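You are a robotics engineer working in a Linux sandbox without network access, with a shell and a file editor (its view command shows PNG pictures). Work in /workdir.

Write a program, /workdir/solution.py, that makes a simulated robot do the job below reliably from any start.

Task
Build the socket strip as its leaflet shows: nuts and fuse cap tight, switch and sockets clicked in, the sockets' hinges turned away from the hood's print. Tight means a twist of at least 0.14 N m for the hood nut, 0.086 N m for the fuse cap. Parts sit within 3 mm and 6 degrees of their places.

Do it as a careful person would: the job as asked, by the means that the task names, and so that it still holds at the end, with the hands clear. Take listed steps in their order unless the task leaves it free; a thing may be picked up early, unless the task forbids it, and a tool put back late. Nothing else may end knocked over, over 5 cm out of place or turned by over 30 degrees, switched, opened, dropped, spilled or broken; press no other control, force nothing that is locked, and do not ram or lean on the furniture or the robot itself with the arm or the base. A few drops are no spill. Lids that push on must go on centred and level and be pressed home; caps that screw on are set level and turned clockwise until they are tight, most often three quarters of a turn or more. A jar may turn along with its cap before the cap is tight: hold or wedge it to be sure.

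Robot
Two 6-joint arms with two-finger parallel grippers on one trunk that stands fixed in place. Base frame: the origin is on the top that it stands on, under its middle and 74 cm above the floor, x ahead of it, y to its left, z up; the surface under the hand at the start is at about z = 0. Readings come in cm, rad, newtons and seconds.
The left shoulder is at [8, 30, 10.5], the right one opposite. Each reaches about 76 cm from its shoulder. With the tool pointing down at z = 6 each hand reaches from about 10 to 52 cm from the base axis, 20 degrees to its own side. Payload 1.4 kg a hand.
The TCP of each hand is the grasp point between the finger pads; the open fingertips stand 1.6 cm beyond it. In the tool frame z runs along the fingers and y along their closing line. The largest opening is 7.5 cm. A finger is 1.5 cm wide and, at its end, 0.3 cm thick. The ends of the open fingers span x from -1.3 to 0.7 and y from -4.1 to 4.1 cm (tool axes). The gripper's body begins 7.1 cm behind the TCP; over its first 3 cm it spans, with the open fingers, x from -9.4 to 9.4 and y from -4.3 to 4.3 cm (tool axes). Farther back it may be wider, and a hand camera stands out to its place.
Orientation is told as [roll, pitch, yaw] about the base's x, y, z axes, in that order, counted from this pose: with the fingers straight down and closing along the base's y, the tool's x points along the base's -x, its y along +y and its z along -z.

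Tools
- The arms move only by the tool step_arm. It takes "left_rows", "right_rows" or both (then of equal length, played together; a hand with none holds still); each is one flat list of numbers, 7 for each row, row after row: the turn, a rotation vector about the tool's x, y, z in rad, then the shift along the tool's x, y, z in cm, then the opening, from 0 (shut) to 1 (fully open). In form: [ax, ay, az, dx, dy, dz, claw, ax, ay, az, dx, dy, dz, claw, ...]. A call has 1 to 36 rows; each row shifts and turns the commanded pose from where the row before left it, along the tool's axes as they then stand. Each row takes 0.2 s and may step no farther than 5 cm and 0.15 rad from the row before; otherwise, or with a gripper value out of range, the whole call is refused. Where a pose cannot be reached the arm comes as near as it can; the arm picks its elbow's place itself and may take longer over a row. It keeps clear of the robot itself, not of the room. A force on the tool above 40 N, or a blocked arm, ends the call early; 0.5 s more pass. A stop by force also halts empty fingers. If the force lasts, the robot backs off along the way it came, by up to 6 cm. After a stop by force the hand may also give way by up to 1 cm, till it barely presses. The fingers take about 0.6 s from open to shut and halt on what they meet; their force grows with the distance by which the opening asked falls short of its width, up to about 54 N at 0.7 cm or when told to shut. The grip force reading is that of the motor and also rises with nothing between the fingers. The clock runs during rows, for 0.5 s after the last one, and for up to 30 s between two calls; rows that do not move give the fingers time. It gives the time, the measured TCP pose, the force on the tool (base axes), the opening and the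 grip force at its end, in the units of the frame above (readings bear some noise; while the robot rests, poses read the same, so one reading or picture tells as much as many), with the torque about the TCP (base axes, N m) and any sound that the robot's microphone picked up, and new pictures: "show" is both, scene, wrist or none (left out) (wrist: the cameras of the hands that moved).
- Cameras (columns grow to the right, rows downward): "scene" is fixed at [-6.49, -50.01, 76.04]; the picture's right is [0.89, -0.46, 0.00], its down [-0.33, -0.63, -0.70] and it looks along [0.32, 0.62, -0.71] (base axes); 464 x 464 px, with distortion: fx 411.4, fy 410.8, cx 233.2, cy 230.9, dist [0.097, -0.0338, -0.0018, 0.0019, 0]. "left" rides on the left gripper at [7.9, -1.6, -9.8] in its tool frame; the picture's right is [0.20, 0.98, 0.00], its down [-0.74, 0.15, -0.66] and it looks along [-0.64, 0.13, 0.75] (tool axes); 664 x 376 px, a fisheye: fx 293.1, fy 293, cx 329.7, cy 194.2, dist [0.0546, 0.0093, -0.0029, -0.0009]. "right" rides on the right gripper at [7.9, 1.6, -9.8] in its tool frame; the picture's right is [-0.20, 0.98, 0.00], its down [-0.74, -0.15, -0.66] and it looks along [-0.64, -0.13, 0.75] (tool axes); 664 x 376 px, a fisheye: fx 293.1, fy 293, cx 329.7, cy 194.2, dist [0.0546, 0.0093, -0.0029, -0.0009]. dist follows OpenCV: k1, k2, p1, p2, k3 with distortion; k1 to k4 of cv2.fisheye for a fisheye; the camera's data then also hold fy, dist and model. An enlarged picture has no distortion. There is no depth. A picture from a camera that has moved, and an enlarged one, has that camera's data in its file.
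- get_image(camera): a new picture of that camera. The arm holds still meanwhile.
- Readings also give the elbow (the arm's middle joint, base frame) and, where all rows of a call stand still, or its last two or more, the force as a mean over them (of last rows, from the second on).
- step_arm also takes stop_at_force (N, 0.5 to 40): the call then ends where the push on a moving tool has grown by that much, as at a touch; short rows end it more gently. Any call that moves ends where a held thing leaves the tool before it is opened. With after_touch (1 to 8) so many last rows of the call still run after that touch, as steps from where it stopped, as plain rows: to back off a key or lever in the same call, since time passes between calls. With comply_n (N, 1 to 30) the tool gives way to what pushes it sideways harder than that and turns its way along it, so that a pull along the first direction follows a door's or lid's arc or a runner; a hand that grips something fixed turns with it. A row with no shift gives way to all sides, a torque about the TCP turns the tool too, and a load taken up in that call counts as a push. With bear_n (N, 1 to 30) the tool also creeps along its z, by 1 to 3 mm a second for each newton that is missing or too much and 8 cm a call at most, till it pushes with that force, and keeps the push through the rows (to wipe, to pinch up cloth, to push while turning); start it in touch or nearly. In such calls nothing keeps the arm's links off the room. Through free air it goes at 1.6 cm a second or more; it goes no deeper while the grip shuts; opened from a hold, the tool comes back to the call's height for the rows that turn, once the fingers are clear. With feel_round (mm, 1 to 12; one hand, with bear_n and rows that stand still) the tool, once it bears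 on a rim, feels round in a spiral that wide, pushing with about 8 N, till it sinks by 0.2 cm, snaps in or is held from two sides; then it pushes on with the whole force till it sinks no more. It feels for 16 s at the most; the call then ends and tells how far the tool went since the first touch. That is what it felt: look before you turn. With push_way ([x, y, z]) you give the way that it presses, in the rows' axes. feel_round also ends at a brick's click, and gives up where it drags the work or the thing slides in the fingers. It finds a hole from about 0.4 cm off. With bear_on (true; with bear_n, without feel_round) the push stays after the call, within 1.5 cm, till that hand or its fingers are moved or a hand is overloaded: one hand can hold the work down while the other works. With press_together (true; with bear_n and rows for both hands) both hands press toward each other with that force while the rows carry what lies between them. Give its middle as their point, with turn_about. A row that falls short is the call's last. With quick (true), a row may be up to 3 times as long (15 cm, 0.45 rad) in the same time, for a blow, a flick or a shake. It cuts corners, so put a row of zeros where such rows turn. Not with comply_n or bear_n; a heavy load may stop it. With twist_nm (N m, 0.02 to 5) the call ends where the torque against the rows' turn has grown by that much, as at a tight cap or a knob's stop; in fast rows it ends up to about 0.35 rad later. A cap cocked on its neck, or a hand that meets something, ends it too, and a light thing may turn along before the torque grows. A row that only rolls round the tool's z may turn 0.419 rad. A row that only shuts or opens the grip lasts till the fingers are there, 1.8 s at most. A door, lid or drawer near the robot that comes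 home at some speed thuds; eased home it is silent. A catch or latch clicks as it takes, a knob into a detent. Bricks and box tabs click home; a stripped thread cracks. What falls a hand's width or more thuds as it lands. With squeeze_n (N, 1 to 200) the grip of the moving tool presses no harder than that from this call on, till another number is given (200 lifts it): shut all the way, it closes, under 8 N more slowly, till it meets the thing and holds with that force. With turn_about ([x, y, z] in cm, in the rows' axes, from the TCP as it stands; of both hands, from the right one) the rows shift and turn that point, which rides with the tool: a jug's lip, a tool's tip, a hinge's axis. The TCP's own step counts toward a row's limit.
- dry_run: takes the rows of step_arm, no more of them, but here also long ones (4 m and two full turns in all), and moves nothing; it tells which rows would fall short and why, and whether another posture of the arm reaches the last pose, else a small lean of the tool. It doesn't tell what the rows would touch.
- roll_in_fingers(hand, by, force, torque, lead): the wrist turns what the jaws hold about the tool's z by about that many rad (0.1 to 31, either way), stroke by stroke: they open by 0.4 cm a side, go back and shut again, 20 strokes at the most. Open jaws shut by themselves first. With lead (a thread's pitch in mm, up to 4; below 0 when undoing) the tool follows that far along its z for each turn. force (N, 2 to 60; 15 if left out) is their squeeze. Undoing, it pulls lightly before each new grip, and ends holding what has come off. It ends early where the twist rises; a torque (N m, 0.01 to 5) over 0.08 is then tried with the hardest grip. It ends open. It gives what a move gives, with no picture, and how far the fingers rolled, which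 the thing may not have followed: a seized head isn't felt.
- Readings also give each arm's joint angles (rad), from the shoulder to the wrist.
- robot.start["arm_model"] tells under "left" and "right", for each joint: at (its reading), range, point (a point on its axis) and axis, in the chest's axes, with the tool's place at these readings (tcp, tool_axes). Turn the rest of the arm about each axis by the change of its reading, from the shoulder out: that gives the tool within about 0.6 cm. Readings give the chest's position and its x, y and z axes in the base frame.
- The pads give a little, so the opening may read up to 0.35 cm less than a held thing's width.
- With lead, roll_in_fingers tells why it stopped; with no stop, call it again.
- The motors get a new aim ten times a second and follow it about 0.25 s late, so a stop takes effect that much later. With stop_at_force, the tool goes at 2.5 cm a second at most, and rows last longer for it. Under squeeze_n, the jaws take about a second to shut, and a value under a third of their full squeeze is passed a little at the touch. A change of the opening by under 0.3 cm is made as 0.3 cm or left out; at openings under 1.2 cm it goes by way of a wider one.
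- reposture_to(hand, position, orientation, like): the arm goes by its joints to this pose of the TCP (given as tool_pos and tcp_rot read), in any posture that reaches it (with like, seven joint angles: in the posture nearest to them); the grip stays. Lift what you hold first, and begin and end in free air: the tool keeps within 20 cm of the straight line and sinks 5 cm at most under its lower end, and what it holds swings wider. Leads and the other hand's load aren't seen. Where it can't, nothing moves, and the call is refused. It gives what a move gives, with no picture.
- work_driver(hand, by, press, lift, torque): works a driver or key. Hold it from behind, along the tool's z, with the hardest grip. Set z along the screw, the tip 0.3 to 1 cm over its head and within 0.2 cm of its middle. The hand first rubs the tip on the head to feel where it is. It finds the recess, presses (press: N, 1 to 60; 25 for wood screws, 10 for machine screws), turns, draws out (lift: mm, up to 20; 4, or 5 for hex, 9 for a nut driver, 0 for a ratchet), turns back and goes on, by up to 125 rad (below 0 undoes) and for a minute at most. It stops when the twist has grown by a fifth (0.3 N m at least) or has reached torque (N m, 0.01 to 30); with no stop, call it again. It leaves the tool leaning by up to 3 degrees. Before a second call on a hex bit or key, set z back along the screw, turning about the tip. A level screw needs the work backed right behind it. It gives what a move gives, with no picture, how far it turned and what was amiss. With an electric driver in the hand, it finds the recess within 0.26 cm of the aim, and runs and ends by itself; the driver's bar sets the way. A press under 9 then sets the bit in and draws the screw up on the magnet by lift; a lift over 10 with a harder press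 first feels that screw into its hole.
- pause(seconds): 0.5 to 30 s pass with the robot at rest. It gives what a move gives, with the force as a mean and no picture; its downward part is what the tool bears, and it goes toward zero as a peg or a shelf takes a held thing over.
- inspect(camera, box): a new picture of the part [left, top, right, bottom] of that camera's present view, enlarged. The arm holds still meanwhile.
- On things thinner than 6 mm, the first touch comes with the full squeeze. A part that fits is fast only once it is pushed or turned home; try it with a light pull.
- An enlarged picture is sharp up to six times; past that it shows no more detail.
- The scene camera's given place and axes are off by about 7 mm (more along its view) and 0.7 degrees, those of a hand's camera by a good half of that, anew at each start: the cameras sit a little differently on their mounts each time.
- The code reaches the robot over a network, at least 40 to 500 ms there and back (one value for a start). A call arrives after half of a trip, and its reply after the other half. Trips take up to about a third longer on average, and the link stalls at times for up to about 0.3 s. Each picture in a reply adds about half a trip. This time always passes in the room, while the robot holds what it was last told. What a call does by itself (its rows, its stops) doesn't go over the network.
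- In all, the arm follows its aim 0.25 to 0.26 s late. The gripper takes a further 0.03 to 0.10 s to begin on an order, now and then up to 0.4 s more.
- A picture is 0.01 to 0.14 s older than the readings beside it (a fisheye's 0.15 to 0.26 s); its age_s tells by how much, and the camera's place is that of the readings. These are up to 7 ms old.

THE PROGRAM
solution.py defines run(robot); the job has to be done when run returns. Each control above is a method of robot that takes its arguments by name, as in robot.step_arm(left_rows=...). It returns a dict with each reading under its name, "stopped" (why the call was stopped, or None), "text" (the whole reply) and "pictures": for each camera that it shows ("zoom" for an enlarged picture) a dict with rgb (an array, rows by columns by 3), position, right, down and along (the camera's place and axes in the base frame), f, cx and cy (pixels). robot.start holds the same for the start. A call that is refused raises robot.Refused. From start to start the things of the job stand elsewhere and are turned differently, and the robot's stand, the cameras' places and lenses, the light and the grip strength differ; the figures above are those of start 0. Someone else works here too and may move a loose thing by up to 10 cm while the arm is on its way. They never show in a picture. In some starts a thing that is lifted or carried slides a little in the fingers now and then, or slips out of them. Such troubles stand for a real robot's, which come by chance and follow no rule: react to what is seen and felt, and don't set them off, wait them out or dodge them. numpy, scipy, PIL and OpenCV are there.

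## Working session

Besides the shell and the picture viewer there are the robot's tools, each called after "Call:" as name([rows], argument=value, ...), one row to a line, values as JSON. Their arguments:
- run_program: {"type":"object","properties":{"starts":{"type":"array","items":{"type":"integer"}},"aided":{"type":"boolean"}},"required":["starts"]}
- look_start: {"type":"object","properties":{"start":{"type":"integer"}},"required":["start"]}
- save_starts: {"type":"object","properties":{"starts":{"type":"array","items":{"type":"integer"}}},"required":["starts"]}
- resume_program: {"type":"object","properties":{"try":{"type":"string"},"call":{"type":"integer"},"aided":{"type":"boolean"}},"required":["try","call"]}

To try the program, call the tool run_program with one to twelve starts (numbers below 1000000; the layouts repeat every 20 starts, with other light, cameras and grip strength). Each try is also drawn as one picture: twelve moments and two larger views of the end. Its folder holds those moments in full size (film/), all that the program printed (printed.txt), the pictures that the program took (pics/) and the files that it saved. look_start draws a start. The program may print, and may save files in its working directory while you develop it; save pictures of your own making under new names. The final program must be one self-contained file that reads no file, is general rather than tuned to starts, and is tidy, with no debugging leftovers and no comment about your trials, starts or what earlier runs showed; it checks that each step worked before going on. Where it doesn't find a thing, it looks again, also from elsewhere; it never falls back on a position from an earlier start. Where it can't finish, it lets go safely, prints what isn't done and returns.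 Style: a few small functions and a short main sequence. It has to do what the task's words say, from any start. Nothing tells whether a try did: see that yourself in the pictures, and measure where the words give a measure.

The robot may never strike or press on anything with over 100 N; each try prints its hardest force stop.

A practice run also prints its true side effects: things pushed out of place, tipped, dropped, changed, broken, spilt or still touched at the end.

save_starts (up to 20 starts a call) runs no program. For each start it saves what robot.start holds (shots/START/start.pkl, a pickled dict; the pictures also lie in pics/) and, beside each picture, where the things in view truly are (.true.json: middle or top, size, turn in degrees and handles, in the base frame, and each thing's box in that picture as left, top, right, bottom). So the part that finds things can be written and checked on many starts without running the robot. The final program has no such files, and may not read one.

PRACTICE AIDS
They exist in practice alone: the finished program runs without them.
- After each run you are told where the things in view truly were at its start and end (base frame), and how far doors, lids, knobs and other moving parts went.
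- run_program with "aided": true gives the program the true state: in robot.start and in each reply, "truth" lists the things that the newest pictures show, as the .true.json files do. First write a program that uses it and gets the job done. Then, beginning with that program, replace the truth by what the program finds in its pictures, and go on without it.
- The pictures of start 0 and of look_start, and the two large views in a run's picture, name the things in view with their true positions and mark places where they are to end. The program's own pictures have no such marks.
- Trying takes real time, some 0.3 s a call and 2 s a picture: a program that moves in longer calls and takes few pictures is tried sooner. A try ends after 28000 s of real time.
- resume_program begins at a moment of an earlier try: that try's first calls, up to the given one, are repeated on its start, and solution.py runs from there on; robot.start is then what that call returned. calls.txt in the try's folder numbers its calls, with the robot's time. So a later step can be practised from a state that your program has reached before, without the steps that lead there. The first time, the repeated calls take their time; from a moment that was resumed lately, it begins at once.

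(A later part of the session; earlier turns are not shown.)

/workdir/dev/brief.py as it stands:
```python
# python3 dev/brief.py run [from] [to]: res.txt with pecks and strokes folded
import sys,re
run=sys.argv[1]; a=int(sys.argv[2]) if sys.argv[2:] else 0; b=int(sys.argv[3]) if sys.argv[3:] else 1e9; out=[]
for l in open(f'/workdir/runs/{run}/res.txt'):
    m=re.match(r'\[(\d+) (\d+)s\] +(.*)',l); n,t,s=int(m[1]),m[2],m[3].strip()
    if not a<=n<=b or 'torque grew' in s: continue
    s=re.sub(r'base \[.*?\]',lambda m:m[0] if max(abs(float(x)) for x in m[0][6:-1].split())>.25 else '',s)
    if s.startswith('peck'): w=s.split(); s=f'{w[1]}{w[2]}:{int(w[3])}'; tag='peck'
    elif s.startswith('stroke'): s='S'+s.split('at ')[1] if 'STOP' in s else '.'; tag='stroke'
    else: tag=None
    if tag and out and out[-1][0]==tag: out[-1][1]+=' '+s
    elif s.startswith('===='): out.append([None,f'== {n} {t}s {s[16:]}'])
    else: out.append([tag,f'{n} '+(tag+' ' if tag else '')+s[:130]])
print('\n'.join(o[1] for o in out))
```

Call:
run_program(starts=[360,361,362,364,365,367,368,369,371,372,373,379], aided=true)

```text
start 360: the program ran to its end; ended at 1709 s after 641 calls; force stops 0; side effects: none; picture: runs/050_start360/film.png
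truly, at the start (base frame, cm): strip base middle [31.3, 8.7, 2.9], turned -88.0 degrees; brown bus bar middle [21.2, 31.3, 0.7], turned 8.0 degrees; green bus bar middle [26.9, 41.9, 0.7], turned 155.0 degrees; blue bus bar middle [12.4, -0.3, 0.7], turned -77.0 degrees; terminal block middle [38.3, 40.4, 0.8], turned 26.0 degrees; strip gland middle [19.3, -2.5, 1.2], turned -101.0 degrees; strip hood middle [40.9, 8.1, 1.9], turned -93.0 degrees; cartridge fuse middle [34.1, 32.5, 2.0], turned -70.0 degrees; hood nut middle [15.8, -17.5, 0.6], turned 98.0 degrees; hood nut middle [18.2, 16.7, 0.6], turned -29.0 degrees; snap-in socket middle [21.5, -16.2, 1.8], turned 88.0 degrees; snap-in socket middle [31.3, -14.9, 1.8], turned 122.0 degrees; snap-in socket middle [39.4, -18.5, 1.8], turned -104.0 degrees; rocker switch middle [40.7, 29.2, 1.4], turned -117.0 degrees; fuse cap middle [19.3, -8.6, 0.8], turned -79.0 degrees; rail nut middle [40.3, -30.5, 0.9], turned -90.0 degrees
truly, at the end (base frame, cm): strip base middle [31.4, 9.4, 2.9], turned -81.0 degrees; brown bus bar middle [30.0, 5.0, 1.0], turned 98.0 degrees; green bus bar middle [32.0, 5.3, 1.0], turned 98.0 degrees; terminal block middle [30.5, 15.5, 1.1], turned -81.0 degrees; strip hood middle [31.4, 9.4, 2.2], turned -81.0 degrees; cartridge fuse middle [30.0, 18.6, 4.0], turned 96.0 degrees; hood nut middle [29.5, 22.2, 4.7], turned 118.0 degrees; hood nut middle [33.5, -4.5, 4.7], turned 93.0 degrees; snap-in socket middle [32.1, 5.3, 3.5], turned -81.0 degrees; snap-in socket middle [31.3, 10.8, 3.5], turned -81.0 degrees; snap-in socket middle [32.9, -0.3, 3.5], turned -82.0 degrees; rocker switch middle [30.5, 15.5, 3.8], turned -82.0 degrees; fuse cap middle [30.0, 18.7, 5.1],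 turned 86.0 degrees; mounting rail middle [29.8, -37.0, 0.4], turned 0.0 degrees; fuse block middle [33.8, 32.5, 0.7], turned -70.0 degrees; slide-in gland middle [33.0, -30.5, 1.2], turned -90.0 degrees
truly, parts that move: socket lid turns from 0 (shut) to 115 (open) degrees: -0 at the start, -0 to -0 on the way, -0 at the end
The socket strip is built.

start 361: the program ran to its end; ended at 1606 s after 703 calls; force stops 0; side effects: none; picture: runs/050_start361/film.png
truly, at the start (base frame, cm): strip base middle [33.9, 15.4, 2.9], turned -88.0 degrees; brown bus bar middle [21.5, 36.0, 0.7], turned 18.0 degrees; green bus bar middle [49.4, 41.6, 0.7], turned 160.0 degrees; blue bus bar middle [29.7, 41.6, 0.7], turned -176.0 degrees; terminal block middle [24.0, 21.5, 0.8], turned 105.0 degrees; strip gland middle [21.6, 5.7, 1.2], turned 4.0 degrees; strip hood middle [43.3, 11.5, 1.9], turned -90.0 degrees; hood nut middle [10.4, 2.7, 0.6], turned -179.0 degrees; hood nut middle [15.5, 17.1, 0.6], turned 116.0 degrees; snap-in socket middle [41.2, -11.9, 1.8], turned 130.0 degrees; snap-in socket middle [27.1, -16.4, 1.8], turned -16.0 degrees; snap-in socket middle [50.6, 14.0, 1.8], turned 14.0 degrees; rocker switch middle [30.5, -9.0, 1.4], turned 12.0 degrees; fuse cap middle [51.7, -5.8, 0.8], turned -51.0 degrees; rail nut middle [40.3, -30.5, 0.9], turned -90.0 degrees; rail nut middle [40.3, -24.5, 0.9], turned -90.0 degrees
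truly, at the end (base frame, cm): strip base middle [33.3, 15.0, 2.9], turned -85.0 degrees; brown bus bar middle [31.7, 10.6, 1.0], turned -85.0 degrees; green bus bar middle [33.7, 10.8, 1.0], turned 95.0 degrees; blue bus bar middle [35.6, 11.0, 1.0], turned 95.0 degrees; terminal block middle [32.7, 21.2, 1.1], turned 96.0 degrees; strip hood middle [33.3, 15.0, 2.2], turned -85.0 degrees; hood nut middle [34.5, 1.0, 4.7], turned -124.0 degrees; hood nut middle [32.1, 27.9, 4.7], turned 14.0 degrees; snap-in socket middle [33.7, 10.8, 3.5], turned -85.0 degrees; snap-in socket middle [33.3, 16.4, 3.5], turned -85.0 degrees; snap-in socket middle [34.2, 5.2, 3.5], turned -85.0 degrees; rocker switch middle [32.8, 21.2, 3.8], turned -85.0 degrees; fuse cap middle [32.4, 24.3, 5.1], turned -16.0 degrees; slide-in gland middle [33.0, -30.5, 1.2], turned -90.0 degrees; mounting rail middle [29.8, -37.0, 0.4], turned 0.0 degrees; earth bar middle [26.3, -27.5, 1.1], turned -90.0 degrees
truly, parts that move: socket lid turns from 0 (shut) to 115 (open) degrees: -0 at the start, -0 to -0 on the way, -0 at the end; socket lid turns from 0 (shut) to 115 (open) degrees: -0 at the start, -0 to -0 on the way, -0 at the end; socket lid turns from 0 (shut) to 115 (open) degrees: -0 at the start, -0 to -0 on the way, -0 at the end; socket lid turns from 0 (shut) to 115 (open) degrees: -0 at the start, -0 to -0 on the way, -0 at the end; socket lid turns from 0 (shut) to 115 (open) degrees: -0 at the start, -0 to -0 on the way, -0 at the end; socket lid turns from 0 (shut) to 115 (open) degrees: -0 at the start, -0 to -0 on the way, -0 at the end; socket lid turns from 0 (shut) to 115 (open) degrees: -0 at the start, -0 to -0 on the way, -0 at the end; socket lid turns from 0 (shut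) to 115 (open) degrees: -0 at the start, -0 to -0 on the way, -0 at the end
The socket strip is built.

start 362: the program ran to its end; ended at 1562 s after 671 calls; force stops 0; side effects: none; picture: runs/050_start362/film.png
truly, at the start (base frame, cm): strip base middle [33.5, 14.6, 2.9], turned -96.0 degrees; brown bus bar middle [28.9, 36.3, 0.7], turned 4.0 degrees; green bus bar middle [46.1, 42.7, 0.7], turned -178.0 degrees; blue bus bar middle [29.8, 33.2, 0.7], turned -3.0 degrees; terminal block middle [22.3, 23.5, 0.8], turned 75.0 degrees; strip gland middle [19.9, 18.0, 1.2], turned -22.0 degrees; strip hood middle [46.6, 12.4, 1.9], turned 81.0 degrees; cartridge fuse middle [50.7, 34.8, 2.0], turned -88.0 degrees; hood nut middle [52.9, -10.6, 0.6], turned 116.0 degrees; hood nut middle [40.6, -12.9, 0.6], turned -101.0 degrees; snap-in socket middle [14.8, -6.8, 1.8], turned -42.0 degrees; snap-in socket middle [12.1, 3.0, 1.8], turned -52.0 degrees; snap-in socket middle [34.5, -11.7, 1.8], turned 22.0 degrees; rocker switch middle [21.1, 10.8, 1.4], turned 124.0 degrees; fuse cap middle [24.8, -17.0, 0.8], turned 140.0 degrees; rail nut middle [40.3, -30.5, 0.9], turned -90.0 degrees
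truly, at the end (base frame, cm): strip base middle [32.8, 14.5, 2.9], turned -88.0 degrees; brown bus bar middle [31.0, 10.2, 1.0], turned -88.0 degrees; green bus bar middle [33.0, 10.2, 1.0], turned 92.0 degrees; blue bus bar middle [35.0, 10.3, 1.0], turned -88.0 degrees; strip hood middle [32.8, 14.5, 2.2], turned -88.0 degrees; cartridge fuse middle [32.5, 23.9, 4.0], turned -89.0 degrees; hood nut middle [32.4, 27.5, 4.7], turned 145.0 degrees; hood nut middle [33.3, 0.5, 4.7], turned 76.0 degrees; snap-in socket middle [32.9, 15.9, 3.5], turned -88.0 degrees; snap-in socket middle [33.2, 4.7, 3.5], turned -89.0 degrees; snap-in socket middle [33.0, 10.3, 3.5], turned -88.0 degrees; rocker switch middle [32.6, 20.7, 3.8], turned -88.0 degrees; fuse cap middle [32.5, 23.9, 5.1], turned -128.0 degrees; mounting rail middle [29.8, -37.0, 0.4], turned 0.0 degrees; slide-in gland middle [33.0, -30.5, 1.2], turned -90.0 degrees; earth bar middle [26.3, -27.5, 1.1], turned -90.0 degrees
truly, parts that move: socket lid turns from 0 (shut) to 115 (open) degrees: -0 at the start, -0 to -0 on the way, -0 at the end
The socket strip is built.

start 364: the program ran to its end; ended at 1566 s after 687 calls; force stops 0; side effects: none; picture: runs/050_start364/film.png
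truly, at the start (base frame, cm): strip base middle [31.8, 21.9, 2.9], turned -103.0 degrees; brown bus bar middle [28.2, 44.5, 0.7], turned -4.0 degrees; green bus bar middle [53.3, 39.6, 0.7], turned -93.0 degrees; blue bus bar middle [28.6, 40.4, 0.7], turned 1.0 degrees; terminal block middle [52.4, 25.7, 0.8], turned -65.0 degrees; strip gland middle [48.0, 43.9, 1.2], turned -70.0 degrees; strip hood middle [44.7, 21.4, 1.9], turned -89.0 degrees; cartridge fuse middle [41.0, 44.7, 2.0], turned -91.0 degrees; hood nut middle [19.3, -7.3, 0.6], turned -107.0 degrees; hood nut middle [49.8, 1.3, 0.6], turned 76.0 degrees; snap-in socket middle [24.6, 0.0, 1.8], turned 76.0 degrees; snap-in socket middle [15.8, 3.5, 1.8], turned 177.0 degrees; snap-in socket middle [40.1, -8.3, 1.8], turned 71.0 degrees; rocker switch middle [10.0, 43.6, 1.4], turned -172.0 degrees; fuse cap middle [53.6, 12.9, 0.8], turned -38.0 degrees; rail nut middle [40.3, -20.5, 0.9], turned -90.0 degrees
truly, at the end (base frame, cm): strip base middle [31.2, 21.9, 2.9], turned -100.0 degrees; brown bus bar middle [28.5, 18.1, 1.0], turned -100.0 degrees; green bus bar middle [30.5, 17.8, 1.0], turned 80.0 degrees; blue bus bar middle [32.4, 17.5, 1.0], turned -100.0 degrees; terminal block middle [32.3, 28.0, 1.1], turned -100.0 degrees; strip gland middle [34.1, 38.0, 1.5], turned 170.0 degrees; strip hood middle [31.2, 21.9, 2.2], turned -100.0 degrees; cartridge fuse middle [32.9, 31.2, 4.0], turned -103.0 degrees; hood nut middle [28.7, 8.1, 4.7], turned -143.0 degrees; snap-in socket middle [29.6, 12.2, 3.5], turned -100.0 degrees; snap-in socket middle [31.6, 23.3, 3.5], turned -100.0 degrees; snap-in socket middle [30.6, 17.7, 3.5], turned -101.0 degrees; rocker switch middle [32.3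, 28.0, 3.8], turned -100.0 degrees; fuse cap middle [32.9, 31.2, 5.1], turned -152.0 degrees; socket lid middle [31.4, 23.3, 5.2], turned to -0.0 degrees (shut 0.0, open 115.0); breaker box base middle [27.9, -44.0, 4.0], turned -90.0 degrees
truly, parts that move: socket lid turns from 0 (shut) to 115 (open) degrees: -0 at the start, -0 to -0 on the way, -0 at the end
The socket strip is built.

start 365: the program ran to its end; ended at 1493 s after 666 calls; force stops 0; side effects: none; picture: runs/050_start365/film.png
truly, at the start (base frame, cm): strip base middle [32.6, 12.3, 2.9], turned -96.0 degrees; brown bus bar middle [27.4, 35.1, 0.7], turned 22.0 degrees; green bus bar middle [53.5, 37.8, 0.7], turned 92.0 degrees; blue bus bar middle [53.5, 13.2, 0.7], turned 91.0 degrees; terminal block middle [28.9, 43.2, 0.8], turned 63.0 degrees; strip gland middle [18.1, 7.3, 1.2], turned 61.0 degrees; strip hood middle [45.3, 10.7, 1.9], turned -86.0 degrees; cartridge fuse middle [46.2, 30.8, 2.0], turned -85.0 degrees; hood nut middle [22.5, -17.4, 0.6], turned 30.0 degrees; hood nut middle [24.1, 14.3, 0.6], turned 106.0 degrees; snap-in socket middle [12.8, -8.2, 1.8], turned 77.0 degrees; snap-in socket middle [51.4, -14.7, 1.8], turned -39.0 degrees; snap-in socket middle [33.3, -13.9, 1.8], turned 74.0 degrees; rocker switch middle [26.4, -11.8, 1.4], turned 78.0 degrees; fuse cap middle [19.1, 21.7, 0.8], turned 51.0 degrees; rail nut middle [40.3, -30.5, 0.9], turned -90.0 degrees
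truly, at the end (base frame, cm): strip base middle [32.8, 14.0, 2.9], turned -93.0 degrees; brown bus bar middle [30.6, 9.9, 1.0], turned -93.0 degrees; green bus bar middle [32.6, 9.8, 1.0], turned -93.0 degrees; blue bus bar middle [34.6, 9.7, 1.0], turned 87.0 degrees; terminal block middle [33.1, 20.2, 1.1], turned 87.0 degrees; strip hood middle [32.8, 14.0, 2.2], turned -93.0 degrees; cartridge fuse middle [33.3, 23.3, 4.0], turned -96.0 degrees; hood nut middle [32.1, 0.0, 4.7], turned 86.0 degrees; hood nut middle [33.5, 27.0, 4.7], turned -76.0 degrees; snap-in socket middle [32.4, 4.2, 3.5], turned -93.0 degrees; snap-in socket middle [33.0, 15.4, 3.5], turned -93.0 degrees; snap-in socket middle [32.7, 9.8, 3.5], turned -92.0 degrees; rocker switch middle [33.1, 20.2, 3.8], turned -93.0 degrees; fuse cap middle [33.3, 23.4, 5.1], turned 177.0 degrees; mounting rail middle [29.8, -37.0, 0.4], turned 0.0 degrees; slide-in gland middle [33.0, -30.5, 1.2], turned -90.0 degrees
truly, parts that move: socket lid turns from 0 (shut) to 115 (open) degrees: -0 at the start, -0 to -0 on the way, -0 at the end
socket: the left fingers missed their grip
The socket strip is built.

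start 367: the program ran to its end; ended at 1905 s after 695 calls; force stops 0; side effects: none; picture: runs/050_start367/film.png
truly, at the start (base frame, cm): strip base middle [32.5, 13.1, 2.9], turned -96.0 degrees; brown bus bar middle [36.0, 41.4, 0.7], turned -119.0 degrees; green bus bar middle [49.3, 40.1, 0.7], turned 13.0 degrees; blue bus bar middle [21.2, 34.0, 0.7], turned 13.0 degrees; terminal block middle [13.4, -5.4, 0.8], turned -16.0 degrees; strip gland middle [22.5, 19.8, 1.2], turned 58.0 degrees; strip hood middle [44.2, 10.9, 1.9], turned -89.0 degrees; cartridge fuse middle [44.4, 30.7, 2.0], turned -100.0 degrees; hood nut middle [18.1, 3.5, 0.6], turned 54.0 degrees; hood nut middle [20.0, 12.6, 0.6], turned 119.0 degrees; snap-in socket middle [38.8, -9.7, 1.8], turned -167.0 degrees; snap-in socket middle [53.1, -17.9, 1.8], turned 68.0 degrees; snap-in socket middle [1.8, -11.6, 1.8], turned -110.0 degrees; rocker switch middle [16.4, -13.0, 1.4], turned 53.0 degrees; fuse cap middle [47.4, -11.4, 0.8], turned -54.0 degrees; fuse block middle [44.4, 30.7, 0.7], turned -100.0 degrees
truly, at the end (base frame, cm): strip base middle [32.4, 14.7, 2.9], turned -92.0 degrees; brown bus bar middle [30.2, 10.6, 1.0], turned 88.0 degrees; green bus bar middle [32.2, 10.5, 1.0], turned -92.0 degrees; blue bus bar middle [34.2, 10.5, 1.0], turned 88.0 degrees; strip hood middle [32.4, 14.7, 2.2], turned -92.0 degrees; cartridge fuse middle [32.8, 24.2, 4.0], turned 85.0 degrees; hood nut middle [31.8, 0.7, 4.7], turned -176.0 degrees; hood nut middle [32.9, 27.7, 4.7], turned -4.0 degrees; snap-in socket middle [32.3, 10.5, 3.5], turned -91.0 degrees; snap-in socket middle [32.5, 16.1, 3.5], turned -92.0 degrees; snap-in socket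 middle [32.1, 4.9, 3.5], turned -92.0 degrees; rocker switch middle [32.6, 20.9, 3.8], turned -93.0 degrees; fuse cap middle [32.8, 24.1, 5.1], turned -132.0 degrees; mounting rail middle [29.8, -37.0, 0.4], turned 0.0 degrees; slide-in gland middle [33.0, -30.5, 1.2], turned -90.0 degrees; earth bar middle [26.3, -27.5, 1.1], turned -90.0 degrees
truly, parts that move: socket lid turns from 0 (shut) to 115 (open) degrees: -0 at the start, -0 to 0.2 on the way, -0 at the end
The socket strip is built.

start 368: the program ran to its end; ended at 1568 s after 700 calls; force stops 0; side effects: none; picture: runs/050_start368/film.png
truly, at the start (base frame, cm): strip base middle [32.8, 29.9, 2.9], turned -90.0 degrees; brown bus bar middle [31.9, 55.6, 0.7], turned 8.0 degrees; green bus bar middle [28.8, 59.5, 0.7], turned 0.0 degrees; blue bus bar middle [23.1, 50.9, 0.7], turned -5.0 degrees; terminal block middle [13.6, 41.9, 0.8], turned 116.0 degrees; strip gland middle [15.5, 26.2, 1.2], turned 17.0 degrees; strip hood middle [47.6, 30.7, 1.9], turned -90.0 degrees; cartridge fuse middle [44.1, 53.2, 2.0], turned -88.0 degrees; hood nut middle [17.5, -0.6, 0.6], turned -118.0 degrees; hood nut middle [45.6, 4.2, 0.6], turned 142.0 degrees; snap-in socket middle [12.7, 8.0, 1.8], turned -140.0 degrees; snap-in socket middle [37.7, 7.0, 1.8], turned -174.0 degrees; snap-in socket middle [21.9, 14.8, 1.8], turned 84.0 degrees; rocker switch middle [37.6, 63.5, 1.4], turned -108.0 degrees; fuse cap middle [17.7, 32.1, 0.8], turned 5.0 degrees; breaker box cover middle [45.2, -34.0, 3.8], turned -90.0 degrees
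truly, at the end (base frame, cm): strip base middle [31.6, 29.6, 2.9], turned -86.0 degrees; brown bus bar middle [29.9, 25.2, 1.0], turned -86.0 degrees; green bus bar middle [31.9, 25.4, 1.0], turned -86.0 degrees; blue bus bar middle [33.9, 25.5, 1.0], turned -86.0 degrees; terminal block middle [31.2, 35.7, 1.1], turned -86.0 degrees; strip gland middle [30.4, 45.9, 1.5], turned -176.0 degrees; strip hood middle [31.6, 29.6, 2.2], turned -86.0 degrees; cartridge fuse middle [30.9, 38.9, 4.0], turned 92.0 degrees; hood nut middle [32.6, 15.6, 4.7], turned -39.0 degrees; hood nut middle [30.7, 42.6, 4.7], turned 12.0 degrees; snap-in socket middle [32.0, 25.4, 3.5], turned -86.0 degrees; snap-in socket middle [31.6, 31.0, 3.5], turned -86.0 degrees; snap-in socket middle [32.4, 19.8, 3.5], turned -86.0 degrees; rocker switch middle [31.2, 35.8, 3.8], turned -86.0 degrees; fuse cap middle [30.9, 39.0, 5.1], turned -6.0 degrees; socket lid middle [31.4, 31.0, 5.2], turned to -0.0 degrees (shut 0.0, open 115.0)
truly, parts that move: socket lid turns from 0 (shut) to 115 (open) degrees: -0 at the start, -0 to -0 on the way, -0 at the end
hood: the arm was stopped on its way
The socket strip is built.

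start 369: the program ran to its end; ended at 1778 s after 669 calls; force stops 0; side effects: none; picture: runs/050_start369/film.png
truly, at the start (base frame, cm): strip base middle [33.6, 31.6, 2.9], turned -95.0 degrees; brown bus bar middle [35.7, 61.9, 0.7], turned 108.0 degrees; green bus bar middle [13.2, 49.1, 0.7], turned 81.0 degrees; blue bus bar middle [30.2, 52.0, 0.7], turned 4.0 degrees; terminal block middle [12.1, 37.2, 0.8], turned -1.0 degrees; strip gland middle [45.7, 59.7, 1.2], turned 39.0 degrees; strip hood middle [46.5, 26.1, 1.9], turned -97.0 degrees; cartridge fuse middle [43.6, 49.7, 2.0], turned -78.0 degrees; hood nut middle [22.6, 42.3, 0.6], turned -72.0 degrees; hood nut middle [12.0, 23.0, 0.6], turned 19.0 degrees; snap-in socket middle [13.6, 5.9, 1.8], turned -166.0 degrees; snap-in socket middle [22.6, 6.3, 1.8], turned -55.0 degrees; snap-in socket middle [22.0, 33.0, 1.8], turned 90.0 degrees; rocker switch middle [18.5, 24.5, 1.4], turned 132.0 degrees; fuse cap middle [33.0, 9.0, 0.8], turned -81.0 degrees; breaker box cover middle [45.2, -34.0, 3.8], turned -90.0 degrees
truly, at the end (base frame, cm): strip base middle [32.5, 30.7, 2.9], turned -89.0 degrees; brown bus bar middle [30.5, 26.4, 1.0], turned -89.0 degrees; green bus bar middle [32.5, 26.5, 1.0], turned 91.0 degrees; blue bus bar middle [34.5, 26.5, 1.0], turned 91.0 degrees; terminal block middle [32.4, 36.9, 1.1], turned -89.0 degrees; strip gland middle [32.3, 47.0, 1.5], turned -179.0 degrees; strip hood middle [32.5, 30.7, 2.2], turned -89.0 degrees; hood nut middle [32.3, 43.7, 4.7], turned 158.0 degrees; hood nut middle [32.6, 16.7, 4.7], turned 165.0 degrees; snap-in socket middle [32.5, 32.1, 3.5], turned -89.0 degrees; snap-in socket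 middle [32.6, 26.5, 3.5], turned -89.0 degrees; snap-in socket middle [32.7, 20.9, 3.5], turned -89.0 degrees; rocker switch middle [32.4, 36.9, 3.8], turned -90.0 degrees; fuse cap middle [32.3, 40.1, 5.1], turned -62.0 degrees; socket lid middle [32.3, 32.1, 5.2], turned to -0.0 degrees (shut 0.0, open 115.0); socket lid middle [32.4, 26.5, 5.2], turned to -0.0 degrees (shut 0.0, open 115.0)
truly, parts that move: socket lid turns from 0 (shut) to 115 (open) degrees: -0 at the start, -0 to -0 on the way, -0 at the end; socket lid turns from 0 (shut) to 115 (open) degrees: -0 at the start, -0 to -0 on the way, -0 at the end; socket lid turns from 0 (shut) to 115 (open) degrees: -0 at the start, -0 to -0 on the way, -0 at the end
The socket strip is built.

start 371: the program ran to its end; ended at 1575 s after 690 calls; force stops 0; side effects: none; picture: runs/050_start371/film.png
truly, at the start (base frame, cm): strip base middle [31.8, 11.5, 2.9], turned -90.0 degrees; brown bus bar middle [29.4, 43.8, 0.7], turned -180.0 degrees; green bus bar middle [25.4, 38.7, 0.7], turned -175.0 degrees; blue bus bar middle [15.0, 23.5, 0.7], turned 111.0 degrees; terminal block middle [35.2, 32.8, 0.8], turned 133.0 degrees; strip gland middle [48.3, 41.1, 1.2], turned 104.0 degrees; strip hood middle [43.3, 11.5, 1.9], turned -90.0 degrees; cartridge fuse middle [43.3, 34.0, 2.0], turned -90.0 degrees; hood nut middle [52.2, -4.7, 0.6], turned 167.0 degrees; hood nut middle [46.8, -7.2, 0.6], turned 80.0 degrees; snap-in socket middle [13.4, -8.0, 1.8], turned -177.0 degrees; snap-in socket middle [17.0, -15.7, 1.8], turned -119.0 degrees; snap-in socket middle [40.1, -17.2, 1.8], turned 152.0 degrees; rocker switch middle [50.5, 9.5, 1.4], turned 123.0 degrees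; fuse cap middle [24.4, -4.2, 0.8], turned 126.0 degrees; rail nut middle [40.3, -30.5, 0.9], turned -90.0 degrees
truly, at the end (base frame, cm): strip base middle [31.1, 11.1, 2.9], turned -87.0 degrees; brown bus bar middle [29.3, 6.7, 1.0], turned 93.0 degrees; green bus bar middle [31.3, 6.8, 1.0], turned 93.0 degrees; terminal block middle [30.8, 17.2, 1.1], turned 93.0 degrees; strip gland middle [30.2, 27.4, 1.5], turned -177.0 degrees; strip hood middle [31.0, 11.1, 2.2], turned -87.0 degrees; cartridge fuse middle [30.6, 20.4, 4.0], turned -121.0 degrees; hood nut middle [30.4, 24.0, 4.7], turned 142.0 degrees; hood nut middle [31.8, -2.9, 4.7], turned 80.0 degrees; snap-in socket middle [31.1, 12.5, 3.5], turned -87.0 degrees; snap-in socket middle [31.4, 6.9, 3.5], turned -87.0 degrees; snap-in socket middle [31.7, 1.3, 3.5], turned -87.0 degrees; rocker switch middle [30.7, 17.2, 3.8], turned -87.0 degrees; fuse cap middle [30.6, 20.4, 5.1], turned 104.0 degrees; mounting rail middle [29.8, -37.0, 0.4], turned 0.0 degrees; slide-in gland middle [33.0, -30.5, 1.2], turned -90.0 degrees
truly, parts that move: socket lid turns from 0 (shut) to 115 (open) degrees: -0 at the start, -0 to -0 on the way, -0 at the end
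blue bar: there is no room to put the blue bar down
The socket strip is built.

start 372: the program ran to its end; ended at 1741 s after 712 calls; force stops 0; side effects: none; picture: runs/050_start372/film.png
truly, at the start (base frame, cm): strip base middle [31.0, 28.4, 2.9], turned 106.0 degrees; brown bus bar middle [28.8, 55.5, 0.7], turned 0.0 degrees; green bus bar middle [42.6, 60.1, 0.7], turned -6.0 degrees; blue bus bar middle [16.6, 52.7, 0.7], turned -71.0 degrees; terminal block middle [30.3, 50.9, 0.8], turned 32.0 degrees; strip gland middle [9.6, 45.4, 1.2], turned -16.0 degrees; strip hood middle [43.3, 31.5, 1.9], turned -90.0 degrees; cartridge fuse middle [41.6, 51.1, 2.0], turned -104.0 degrees; hood nut middle [53.3, 27.9, 0.6], turned -160.0 degrees; hood nut middle [53.6, 19.1, 0.6], turned -82.0 degrees; snap-in socket middle [17.6, 31.8, 1.8], turned 159.0 degrees; snap-in socket middle [30.8, 6.8, 1.8], turned -105.0 degrees; rocker switch middle [12.1, 6.5, 1.4], turned -91.0 degrees; fuse cap middle [47.4, 11.9, 0.8], turned 152.0 degrees; breaker box cover middle [45.2, -34.0, 3.8], turned -90.0 degrees; breaker box base middle [27.9, -34.0, 4.0], turned -90.0 degrees
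truly, at the end (base frame, cm): strip base middle [30.5, 28.3, 2.9], turned 108.0 degrees; brown bus bar middle [31.1, 32.9, 1.0], turned -72.0 degrees; green bus bar middle [29.2, 32.3, 1.0], turned -72.0 degrees; blue bus bar middle [27.3, 31.7, 1.0], turned 108.0 degrees; terminal block middle [32.3, 22.3, 1.1], turned -72.0 degrees; strip hood middle [30.5, 28.3, 2.2], turned 108.0 degrees; cartridge fuse middle [33.3, 19.3, 4.0], turned -166.0 degrees; hood nut middle [26.2, 41.6, 4.7], turned 83.0 degrees; hood nut middle [34.4, 15.9, 4.7], turned 165.0 degrees; snap-in socket middle [29.1, 32.3, 3.5], turned 108.0 degrees; snap-in socket middle [27.4, 37.6, 3.5], turned 107.0 degrees; snap-in socket middle [30.8, 27.0, 3.5], turned 108.0 degrees; rocker switch middle [32.3, 22.4, 3.8], turned 108.0 degrees; fuse cap middle [33.3, 19.3, 5.1], turned 129.0 degrees; socket lid middle [27.6, 37.7, 5.2], turned to -0.0 degrees (shut 0.0, open 115.0); socket lid middle [29.3, 32.4, 5.2], turned to -0.0 degrees (shut 0.0, open 115.0)
truly, parts that move: socket lid turns from 0 (shut) to 115 (open) degrees: -0 at the start, -0 to -0 on the way, -0 at the end; socket lid turns from 0 (shut) to 115 (open) degrees: -0 at the start, -0 to -0 on the way, -0 at the end; socket lid turns from 0 (shut) to 115 (open) degrees: -0 at the start, -0 to -0 on the way, -0 at the end; socket lid turns from 0 (shut) to 115 (open) degrees: -0 at the start, -0 to -0 on the way, -0 at the end; socket lid turns from 0 (shut) to 115 (open) degrees: -0 at the start, -0 to -0 on the way, -0 at the end; socket lid turns from 0 (shut) to 115 (open) degrees: -0 at the start, -0 to -0 on the way, -0 at the end; socket lid turns from 0 (shut) to 115 (open) degrees: -0 at the start, -0 to -0 on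 the way, -0 at the end; socket lid turns from 0 (shut) to 115 (open) degrees: -0 at the start, -0 to -0 on the way, -0 at the end
The socket strip is built.

start 373: the program ran to its end; ended at 1838 s after 749 calls; force stops 0; side effects: none; picture: runs/050_start373/film.png
truly, at the start (base frame, cm): strip base middle [32.9, 29.7, 2.9], turned -87.0 degrees; brown bus bar middle [31.2, 60.1, 0.7], turned -178.0 degrees; green bus bar middle [12.8, 49.8, 0.7], turned -121.0 degrees; blue bus bar middle [52.3, 49.4, 0.7], turned 98.0 degrees; terminal block middle [29.6, 50.0, 0.8], turned 175.0 degrees; strip gland middle [15.6, 25.3, 1.2], turned -63.0 degrees; strip hood middle [42.8, 30.2, 1.9], turned -88.0 degrees; cartridge fuse middle [44.2, 52.6, 2.0], turned -119.0 degrees; hood nut middle [15.1, 30.9, 0.6], turned -69.0 degrees; hood nut middle [51.9, 25.8, 0.6], turned 173.0 degrees; snap-in socket middle [23.0, 13.9, 1.8], turned 80.0 degrees; snap-in socket middle [34.9, 7.9, 1.8], turned -78.0 degrees; snap-in socket middle [46.2, 6.0, 1.8], turned -148.0 degrees; rocker switch middle [23.3, 44.0, 1.4], turned -31.0 degrees; fuse cap middle [22.8, 38.2, 0.8], turned 143.0 degrees; breaker box cover middle [45.2, -34.0, 3.8], turned -90.0 degrees
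truly, at the end (base frame, cm): strip base middle [37.0, 32.1, 2.9], turned -77.0 degrees; brown bus bar middle [36.0, 27.6, 1.0], turned 104.0 degrees; green bus bar middle [38.0, 28.0, 1.0], turned 103.0 degrees; blue bus bar middle [39.9, 28.5, 1.0], turned 103.0 degrees; terminal block middle [35.5, 38.1, 1.1], turned 104.0 degrees; strip gland middle [33.2, 48.0, 1.5], turned -167.0 degrees; strip hood middle [37.0, 32.1, 2.2], turned -76.0 degrees; cartridge fuse middle [34.8, 41.2, 4.0], turned -140.0 degrees; hood nut middle [34.0, 44.8, 4.7], turned -5.0 degrees; hood nut middle [40.3, 18.5, 4.7], turned 32.0 degrees; snap-in socket middle [39.4, 22.6, 3.5], turned -77.0 degrees; snap-in socket middle [38.1, 28.0, 3.5], turned -77.0 degrees; snap-in socket middle [36.8, 33.5, 3.5], turned -77.0 degrees; rocker switch middle [35.6, 38.1, 3.8], turned -77.0 degrees; fuse cap middle [34.8, 41.3, 5.1], turned -52.0 degrees; socket lid middle [36.6, 33.4, 5.2], turned to -0.0 degrees (shut 0.0, open 115.0)
truly, parts that move: socket lid turns from 0 (shut) to 115 (open) degrees: -0 at the start, -0 to -0 on the way, -0 at the end
The socket strip is built.

start 379: the program ran to its end; ended at 1975 s after 757 calls; force stops 0; side effects: none; picture: runs/050_start379/film.png
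truly, at the start (base frame, cm): strip base middle [26.6, 6.3, 2.9], turned -90.0 degrees; brown bus bar middle [23.1, 30.9, 0.7], turned -3.0 degrees; green bus bar middle [26.0, 35.2, 0.7], turned 0.0 degrees; blue bus bar middle [5.0, 16.2, 0.7], turned 154.0 degrees; terminal block middle [17.3, 0.0, 0.8], turned -137.0 degrees; strip gland middle [45.6, 4.1, 1.2], turned 111.0 degrees; strip hood middle [38.3, 6.5, 1.9], turned -90.0 degrees; cartridge fuse middle [47.4, 27.9, 2.0], turned -73.0 degrees; hood nut middle [14.9, 19.0, 0.6], turned -85.0 degrees; hood nut middle [7.8, -0.6, 0.6], turned -134.0 degrees; snap-in socket middle [18.5, -22.4, 1.8], turned 177.0 degrees; snap-in socket middle [16.2, -13.9, 1.8], turned -93.0 degrees; snap-in socket middle [45.0, -17.8, 1.8], turned 146.0 degrees; rocker switch middle [41.4, 25.6, 1.4], turned 100.0 degrees; fuse cap middle [20.0, 9.5, 0.8], turned -175.0 degrees; rail nut middle [35.3, -29.5, 0.9], turned -90.0 degrees
truly, at the end (base frame, cm): strip base middle [26.2, 5.6, 2.9], turned -87.0 degrees; brown bus bar middle [24.4, 1.3, 1.0], turned -87.0 degrees; green bus bar middle [26.4, 1.4, 1.0], turned -87.0 degrees; strip gland middle [25.4, 22.0, 1.5], turned -177.0 degrees; strip hood middle [26.2, 5.6, 2.2], turned -87.0 degrees; cartridge fuse middle [25.7, 15.0, 4.0], turned 151.0 degrees; hood nut middle [25.5, 18.6, 4.7], turned -172.0 degrees; hood nut middle [26.9, -8.3, 4.7], turned -19.0 degrees; snap-in socket middle [26.5, 1.4, 3.5], turned -87.0 degrees; snap-in socket middle [26.8, -4.2, 3.5], turned -87.0 degrees; snap-in socket middle [26.2, 7.0, 3.5], turned -87.0 degrees; rocker switch middle [25.9, 11.8, 3.8], turned -87.0 degrees; fuse cap middle [25.7, 15.0, 5.1], turned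 -146.0 degrees; slide-in gland middle [28.0, -35.5, 1.2], turned -90.0 degrees; slide-in gland middle [28.0, -29.5, 1.2], turned -90.0 degrees; earth bar middle [21.3, -32.5, 1.1], turned -90.0 degrees
truly, parts that move: socket lid turns from 0 (shut) to 115 (open) degrees: -0 at the start, -0 to -0 on the way, -0 at the end
The socket strip is built.
```

```bash
cd /workdir; cat dev/track.py; python3 dev/brief.py 050_start373 | cut -c1-150 | head -120
```

```text
exec(open('/workdir/dev/survey.py').read())
run,a,b,kind=sys.argv[1],int(sys.argv[2]),int(sys.argv[3]),sys.argv[4]
log=read_log(run); next(log); ims=[]
for n,nm,k,r in log:
    if n>b: break
    if n<a or isinstance(r,str) or nm!='step_arm': continue
    h='left' if 'left_rows' in k else 'right'
    print(n,h[0],len(k[h+'_rows'])//7,r[h+'_tool_pos'],np.degrees(r[h+'_tcp_rot']).round(),'F',r[h+'_ft_force'],'w',r[h+'_gripper_width'],[(t['centre'],t['yaw'],t.get('tilt')) for t in r['truth'] if KIND.get(t['name'])==kind])
3 fingers left True (-20 +3 -54|-0.1 +0.4 -0.2)
6 fingers right True (+38 +75 +53|-0.3 -0.3 -0.3)
6 SEARCH base
12 place base (33.1 29.8 0.0|-83)
51 place base (33.1 29.7 0.0|-83)
51 workplace (54.9 31.2 0.0|0)
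51 place hood (42.9 30.2 0.0|-87)
51 place socket (47.1 6.6 0.0|-147)
51 place socket (34.8 7.9 0.0|-78)
51 place socket (23.0 13.9 0.0|80)
51 place switch (23.2 44.1 0.0|-31)
51 place block (29.6 50.1 0.0|175)
51 place cap (22.7 38.2 0.0|4)
51 place holder (44.1 52.6 0.0|-29)
51 place brown bar (31.0 60.2 0.0|1)
51 place green bar (12.5 50.0 0.0|58)
51 place blue bar (52.3 49.8 0.0|98)
51 SEARCH gland
56 place gland (16.8 25.9 0.0|27)
56 SEARCH nut
61 place nut (14.8 31.1 0.0|1)
61 SEARCH nut
65 place nut (51.9 25.8 0.0|2)
65 workplace (54.6 31.5 0.0|0)
== 65 111s brown bar
68 pick brown bar (31.0 60.5 0.0|1) left cost 4.4 yaw 0 tilt 0 lean 0 to (31.3 25.4 0.9|-87)
73 grip off (+35 -1 -46|+1.2 -1.3 -0.2) w 0.49
75 sight (-16 -15 +143|-0.8 -0.3 +0.9)  w 0.49
85 bar (0, 0) (+0 +0 -4|-1.1 +0.0 +0.0) 
== 86 165s green bar
92 pick green bar (12.6 50.0 0.0|59) left cost 0.7 yaw 0 tilt 0 lean 0 to (33.2 25.7 0.9|-87)
97 grip off (+17 -1 -24|-0.1 -0.6 -0.1) w 0.49
99 sight (-15 -18 +157|-0.2 -0.7 +0.5)  w 0.49
109 bar (0, 0) (-3 +7 -0|+4.8 +0.0 +0.0) base [-0.   0.3]
== 110 226s blue bar
113 pick blue bar (52.3 49.6 0.0|98) left cost 8.8 yaw 180 tilt 0 lean -8 to (35.2 26.0 0.9|93)
118 grip off (-23 +1 -18|+0.2 +0.8 -0.1) w 0.49
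120 sight (+4 +16 +147|+0.7 +0.9 +0.2)  w 0.49
130 bar (0, 0) (-1 -14 -5|-5.1 +0.1 +0.0) base [-0.1  0.3]
== 131 277s gland
137 pick gland (16.7 25.8 0.0|27) left cost 9.5 yaw 0 tilt -20 lean -8 to (21.0 24.3 0.0|-90)
146 grip off (+13 -23 +6|+0.6 +1.1 -4.6) w 2.64
156 pick gland (17.2 4.3 0.0|30) left cost 1.5 yaw 0 tilt 0 lean 0 to (32.1 45.2 2.1|-87)
162 grip off (-10 -2 +29|-0.3 +1.1 -0.0) w 2.64
164 sight (+23 +1 +271|-0.3 +0.0 +0.3)  w 2.64
166 peck -1+10:99
167 sight (-5 +1 +94|-0.3 +0.3 +0.1)  w 2.64
168 peck -8+1:36 -13-2:20 -13-3:21 -10-13:22 +2-2:21 -10-4:22 -2-6:20 -5-0:21 -11-7:22 -3+4:20 -17+0:20
182 seating (+1 +5 -1|+0.6 -2.3 +0.7) 
== 182 390s block
185 pick block (29.5 50.2 0.0|175) left cost 2.8 yaw 270 tilt 0 lean 0 to (32.6 36.5 0.8|93)
191 grip off (+2 -12 -8|-0.2 +0.0 -0.0) w 1.71
193 sight (+4 +32 +144|+0.4 +1.0 +0.7)  w 1.71
195 peck +1-1:-4
196 sight (-4 -2 +1|-0.6 -0.6 -0.3)  w 1.71
200 seating (-6 -5 -8|-0.2 +1.5 -0.1) 
== 200 430s hood
203 pick hood (43.0 30.0 0.0|-89) left cost 0.6 yaw 180 tilt 0 lean 0 to (32.9 30.2 2.2|-87)
210 grip off (-5 +1 +18|-0.2 -0.2 +0.3) w 5.97
212 sight (+198 -785 +573|-0.9 -0.1 -0.6) base [-0.4  1.8] w 5.97
215 peck +26-36:403 +28-27:408 +33-14:417 +34-9:415 +41-3:407 +29+6:412 +44+5:413 +41+16:418
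224 FAILURE the strip is not where it was
224 SEARCH base
233 place base (35.9 32.6 0.0|-87)
235 sight (+12 -792 +583|-1.7 +4.8 -0.9)  w 5.97
238 peck +35+22:261 +25+2:264 +16+5:262 +20+1:262 +16+4:264 -15+1:262 +10-5:261 +1+9:264
247 sight (-55 -899 +618|-1.3 -2.3 -3.4) base [ 1.1 -0.1] w 5.97
250 peck -4+4:126 -14+6:115 -14+1:85 +10-4:33 +26-8:11
259 rim h-2 roll +0.0
259 hood down True
260 rim h-2 roll +0.1
260 hood down True
== 260 600s nut
269 pick nut (14.8 30.9 0.0|1) left cost 18.6 yaw 80 tilt -30 lean -8 to (21.0 30.3 0.0|-170)
278 grip off (-2 -1 -20|+0.4 -0.0 -0.1) w 2.0
291 pick nut (17.1 18.4 0.0|-0) left cost 0.8 yaw 40 tilt 0 lean 0 to (35.4 45.2 5.8|86)
297 grip off (+6 +10 -8|+0.1 -0.1 +0.1) w 2.0
299 sight (-38 -17 +291|-1.9 +0.1 -0.3)  w 2.0
300 peck +5-15:156
301 sight (+3 -15 +159|-1.1 -0.5 -0.2)  w 2.0
301 touch (-2 -21 +170|-1.1 -0.5 -0.2)
302 peck -2+5:94 +2-7:56
304 sight (+10 +8 +37|-1.2 -0.7 -0.4)  w 2.0
308 seating (+7 +5 +39|-1.2 +0.6 -0.3) 
314 stroke . . . .
333 seating (-7 -3 +17|+0.6 -0.7 +0.0) 
339 stroke . . . .
358 seating (-7 -2 -1|+0.2 -0.7 +0.0) 
364 stroke . S177
373 seating (-2 -8 -15|+1.0 -0.4 -0.1) 
381 stroke S12
== 382 918s nut
385 pick nut (52.2 25.5 0.0|2) left cost 2.5 yaw 0 tilt 20 lean 0 to (49.0 24.1 0.0|-90)
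391 grip off (+29 +3 -1|-0.2 -0.5 +0.1) w 2.06
400 pick nut (49.0 24.1 0.0|-91) left cost 0.9 yaw 0 tilt 0 lean 0 to (39.0 18.3 5.8|-111)
406 grip off (+7 +3 -16|+0.1 -0.8 +0.0) w 2.06
408 sight (-4 -81 +196|-1.1 -0.2 +0.4) base [ 0.3 -0.3] w 2.06
409 peck -3-1:78
410 sight (+13 +2 +84|+0.1 +0.1 +0.0)  w 2.06
414 seating (+6 -2 +36|+0.3 -0.5 +0.1) 
420 stroke . . . .
439 seating (+5 -4 +18|+0.6 -0.1 -0.2) 
445 stroke . . . .
464 seating (+5 -4 -1|+0.0 +0.2 -0.0) 
470 stroke . S180
479 seating (+8 +1 -14|-0.4 +0.1 +0.1) base [-0.3  0.1]
487 stroke S3
== 488 1204s fuse
491 pick fuse (44.2 52.5 0.4|-29) left cost 1.0 yaw 330 tilt 0 lean 0 to (35.3 41.2 5.0|-50)
498 grip off (-6 +3 +16|+0.3 -0.1 +0.0) w 0.52
500 sight (+4 +27 +336|-0.5 +0.5 -0.4)  w 0.52
501 peck -8+7:259
502 sight (+2 +4 +272|+0.7 -0.2 +0.1)  w 0.52
502 touch (+8 +2 +263|+0.7 -0.2 +0.1)
503 peck +2+2:264 +2+5:264 -3-5:184 +1-8:125
508 sight (-7 -2 +124|+0.1 -0.1 -0.2)  w 0.52
512 seating (-3 -0 +13|-0.0 -0.6 -0.0) 
== 512 1250s cap
515 pick cap (22.7 38.2 0.0|5) left cost 1.3 yaw 60 tilt 0 lean 0 to (35.0 41.0 5.0|-139)
520 grip off (+2 +9 -32|+1.7 -0.4 +0.0) w 1.83
```

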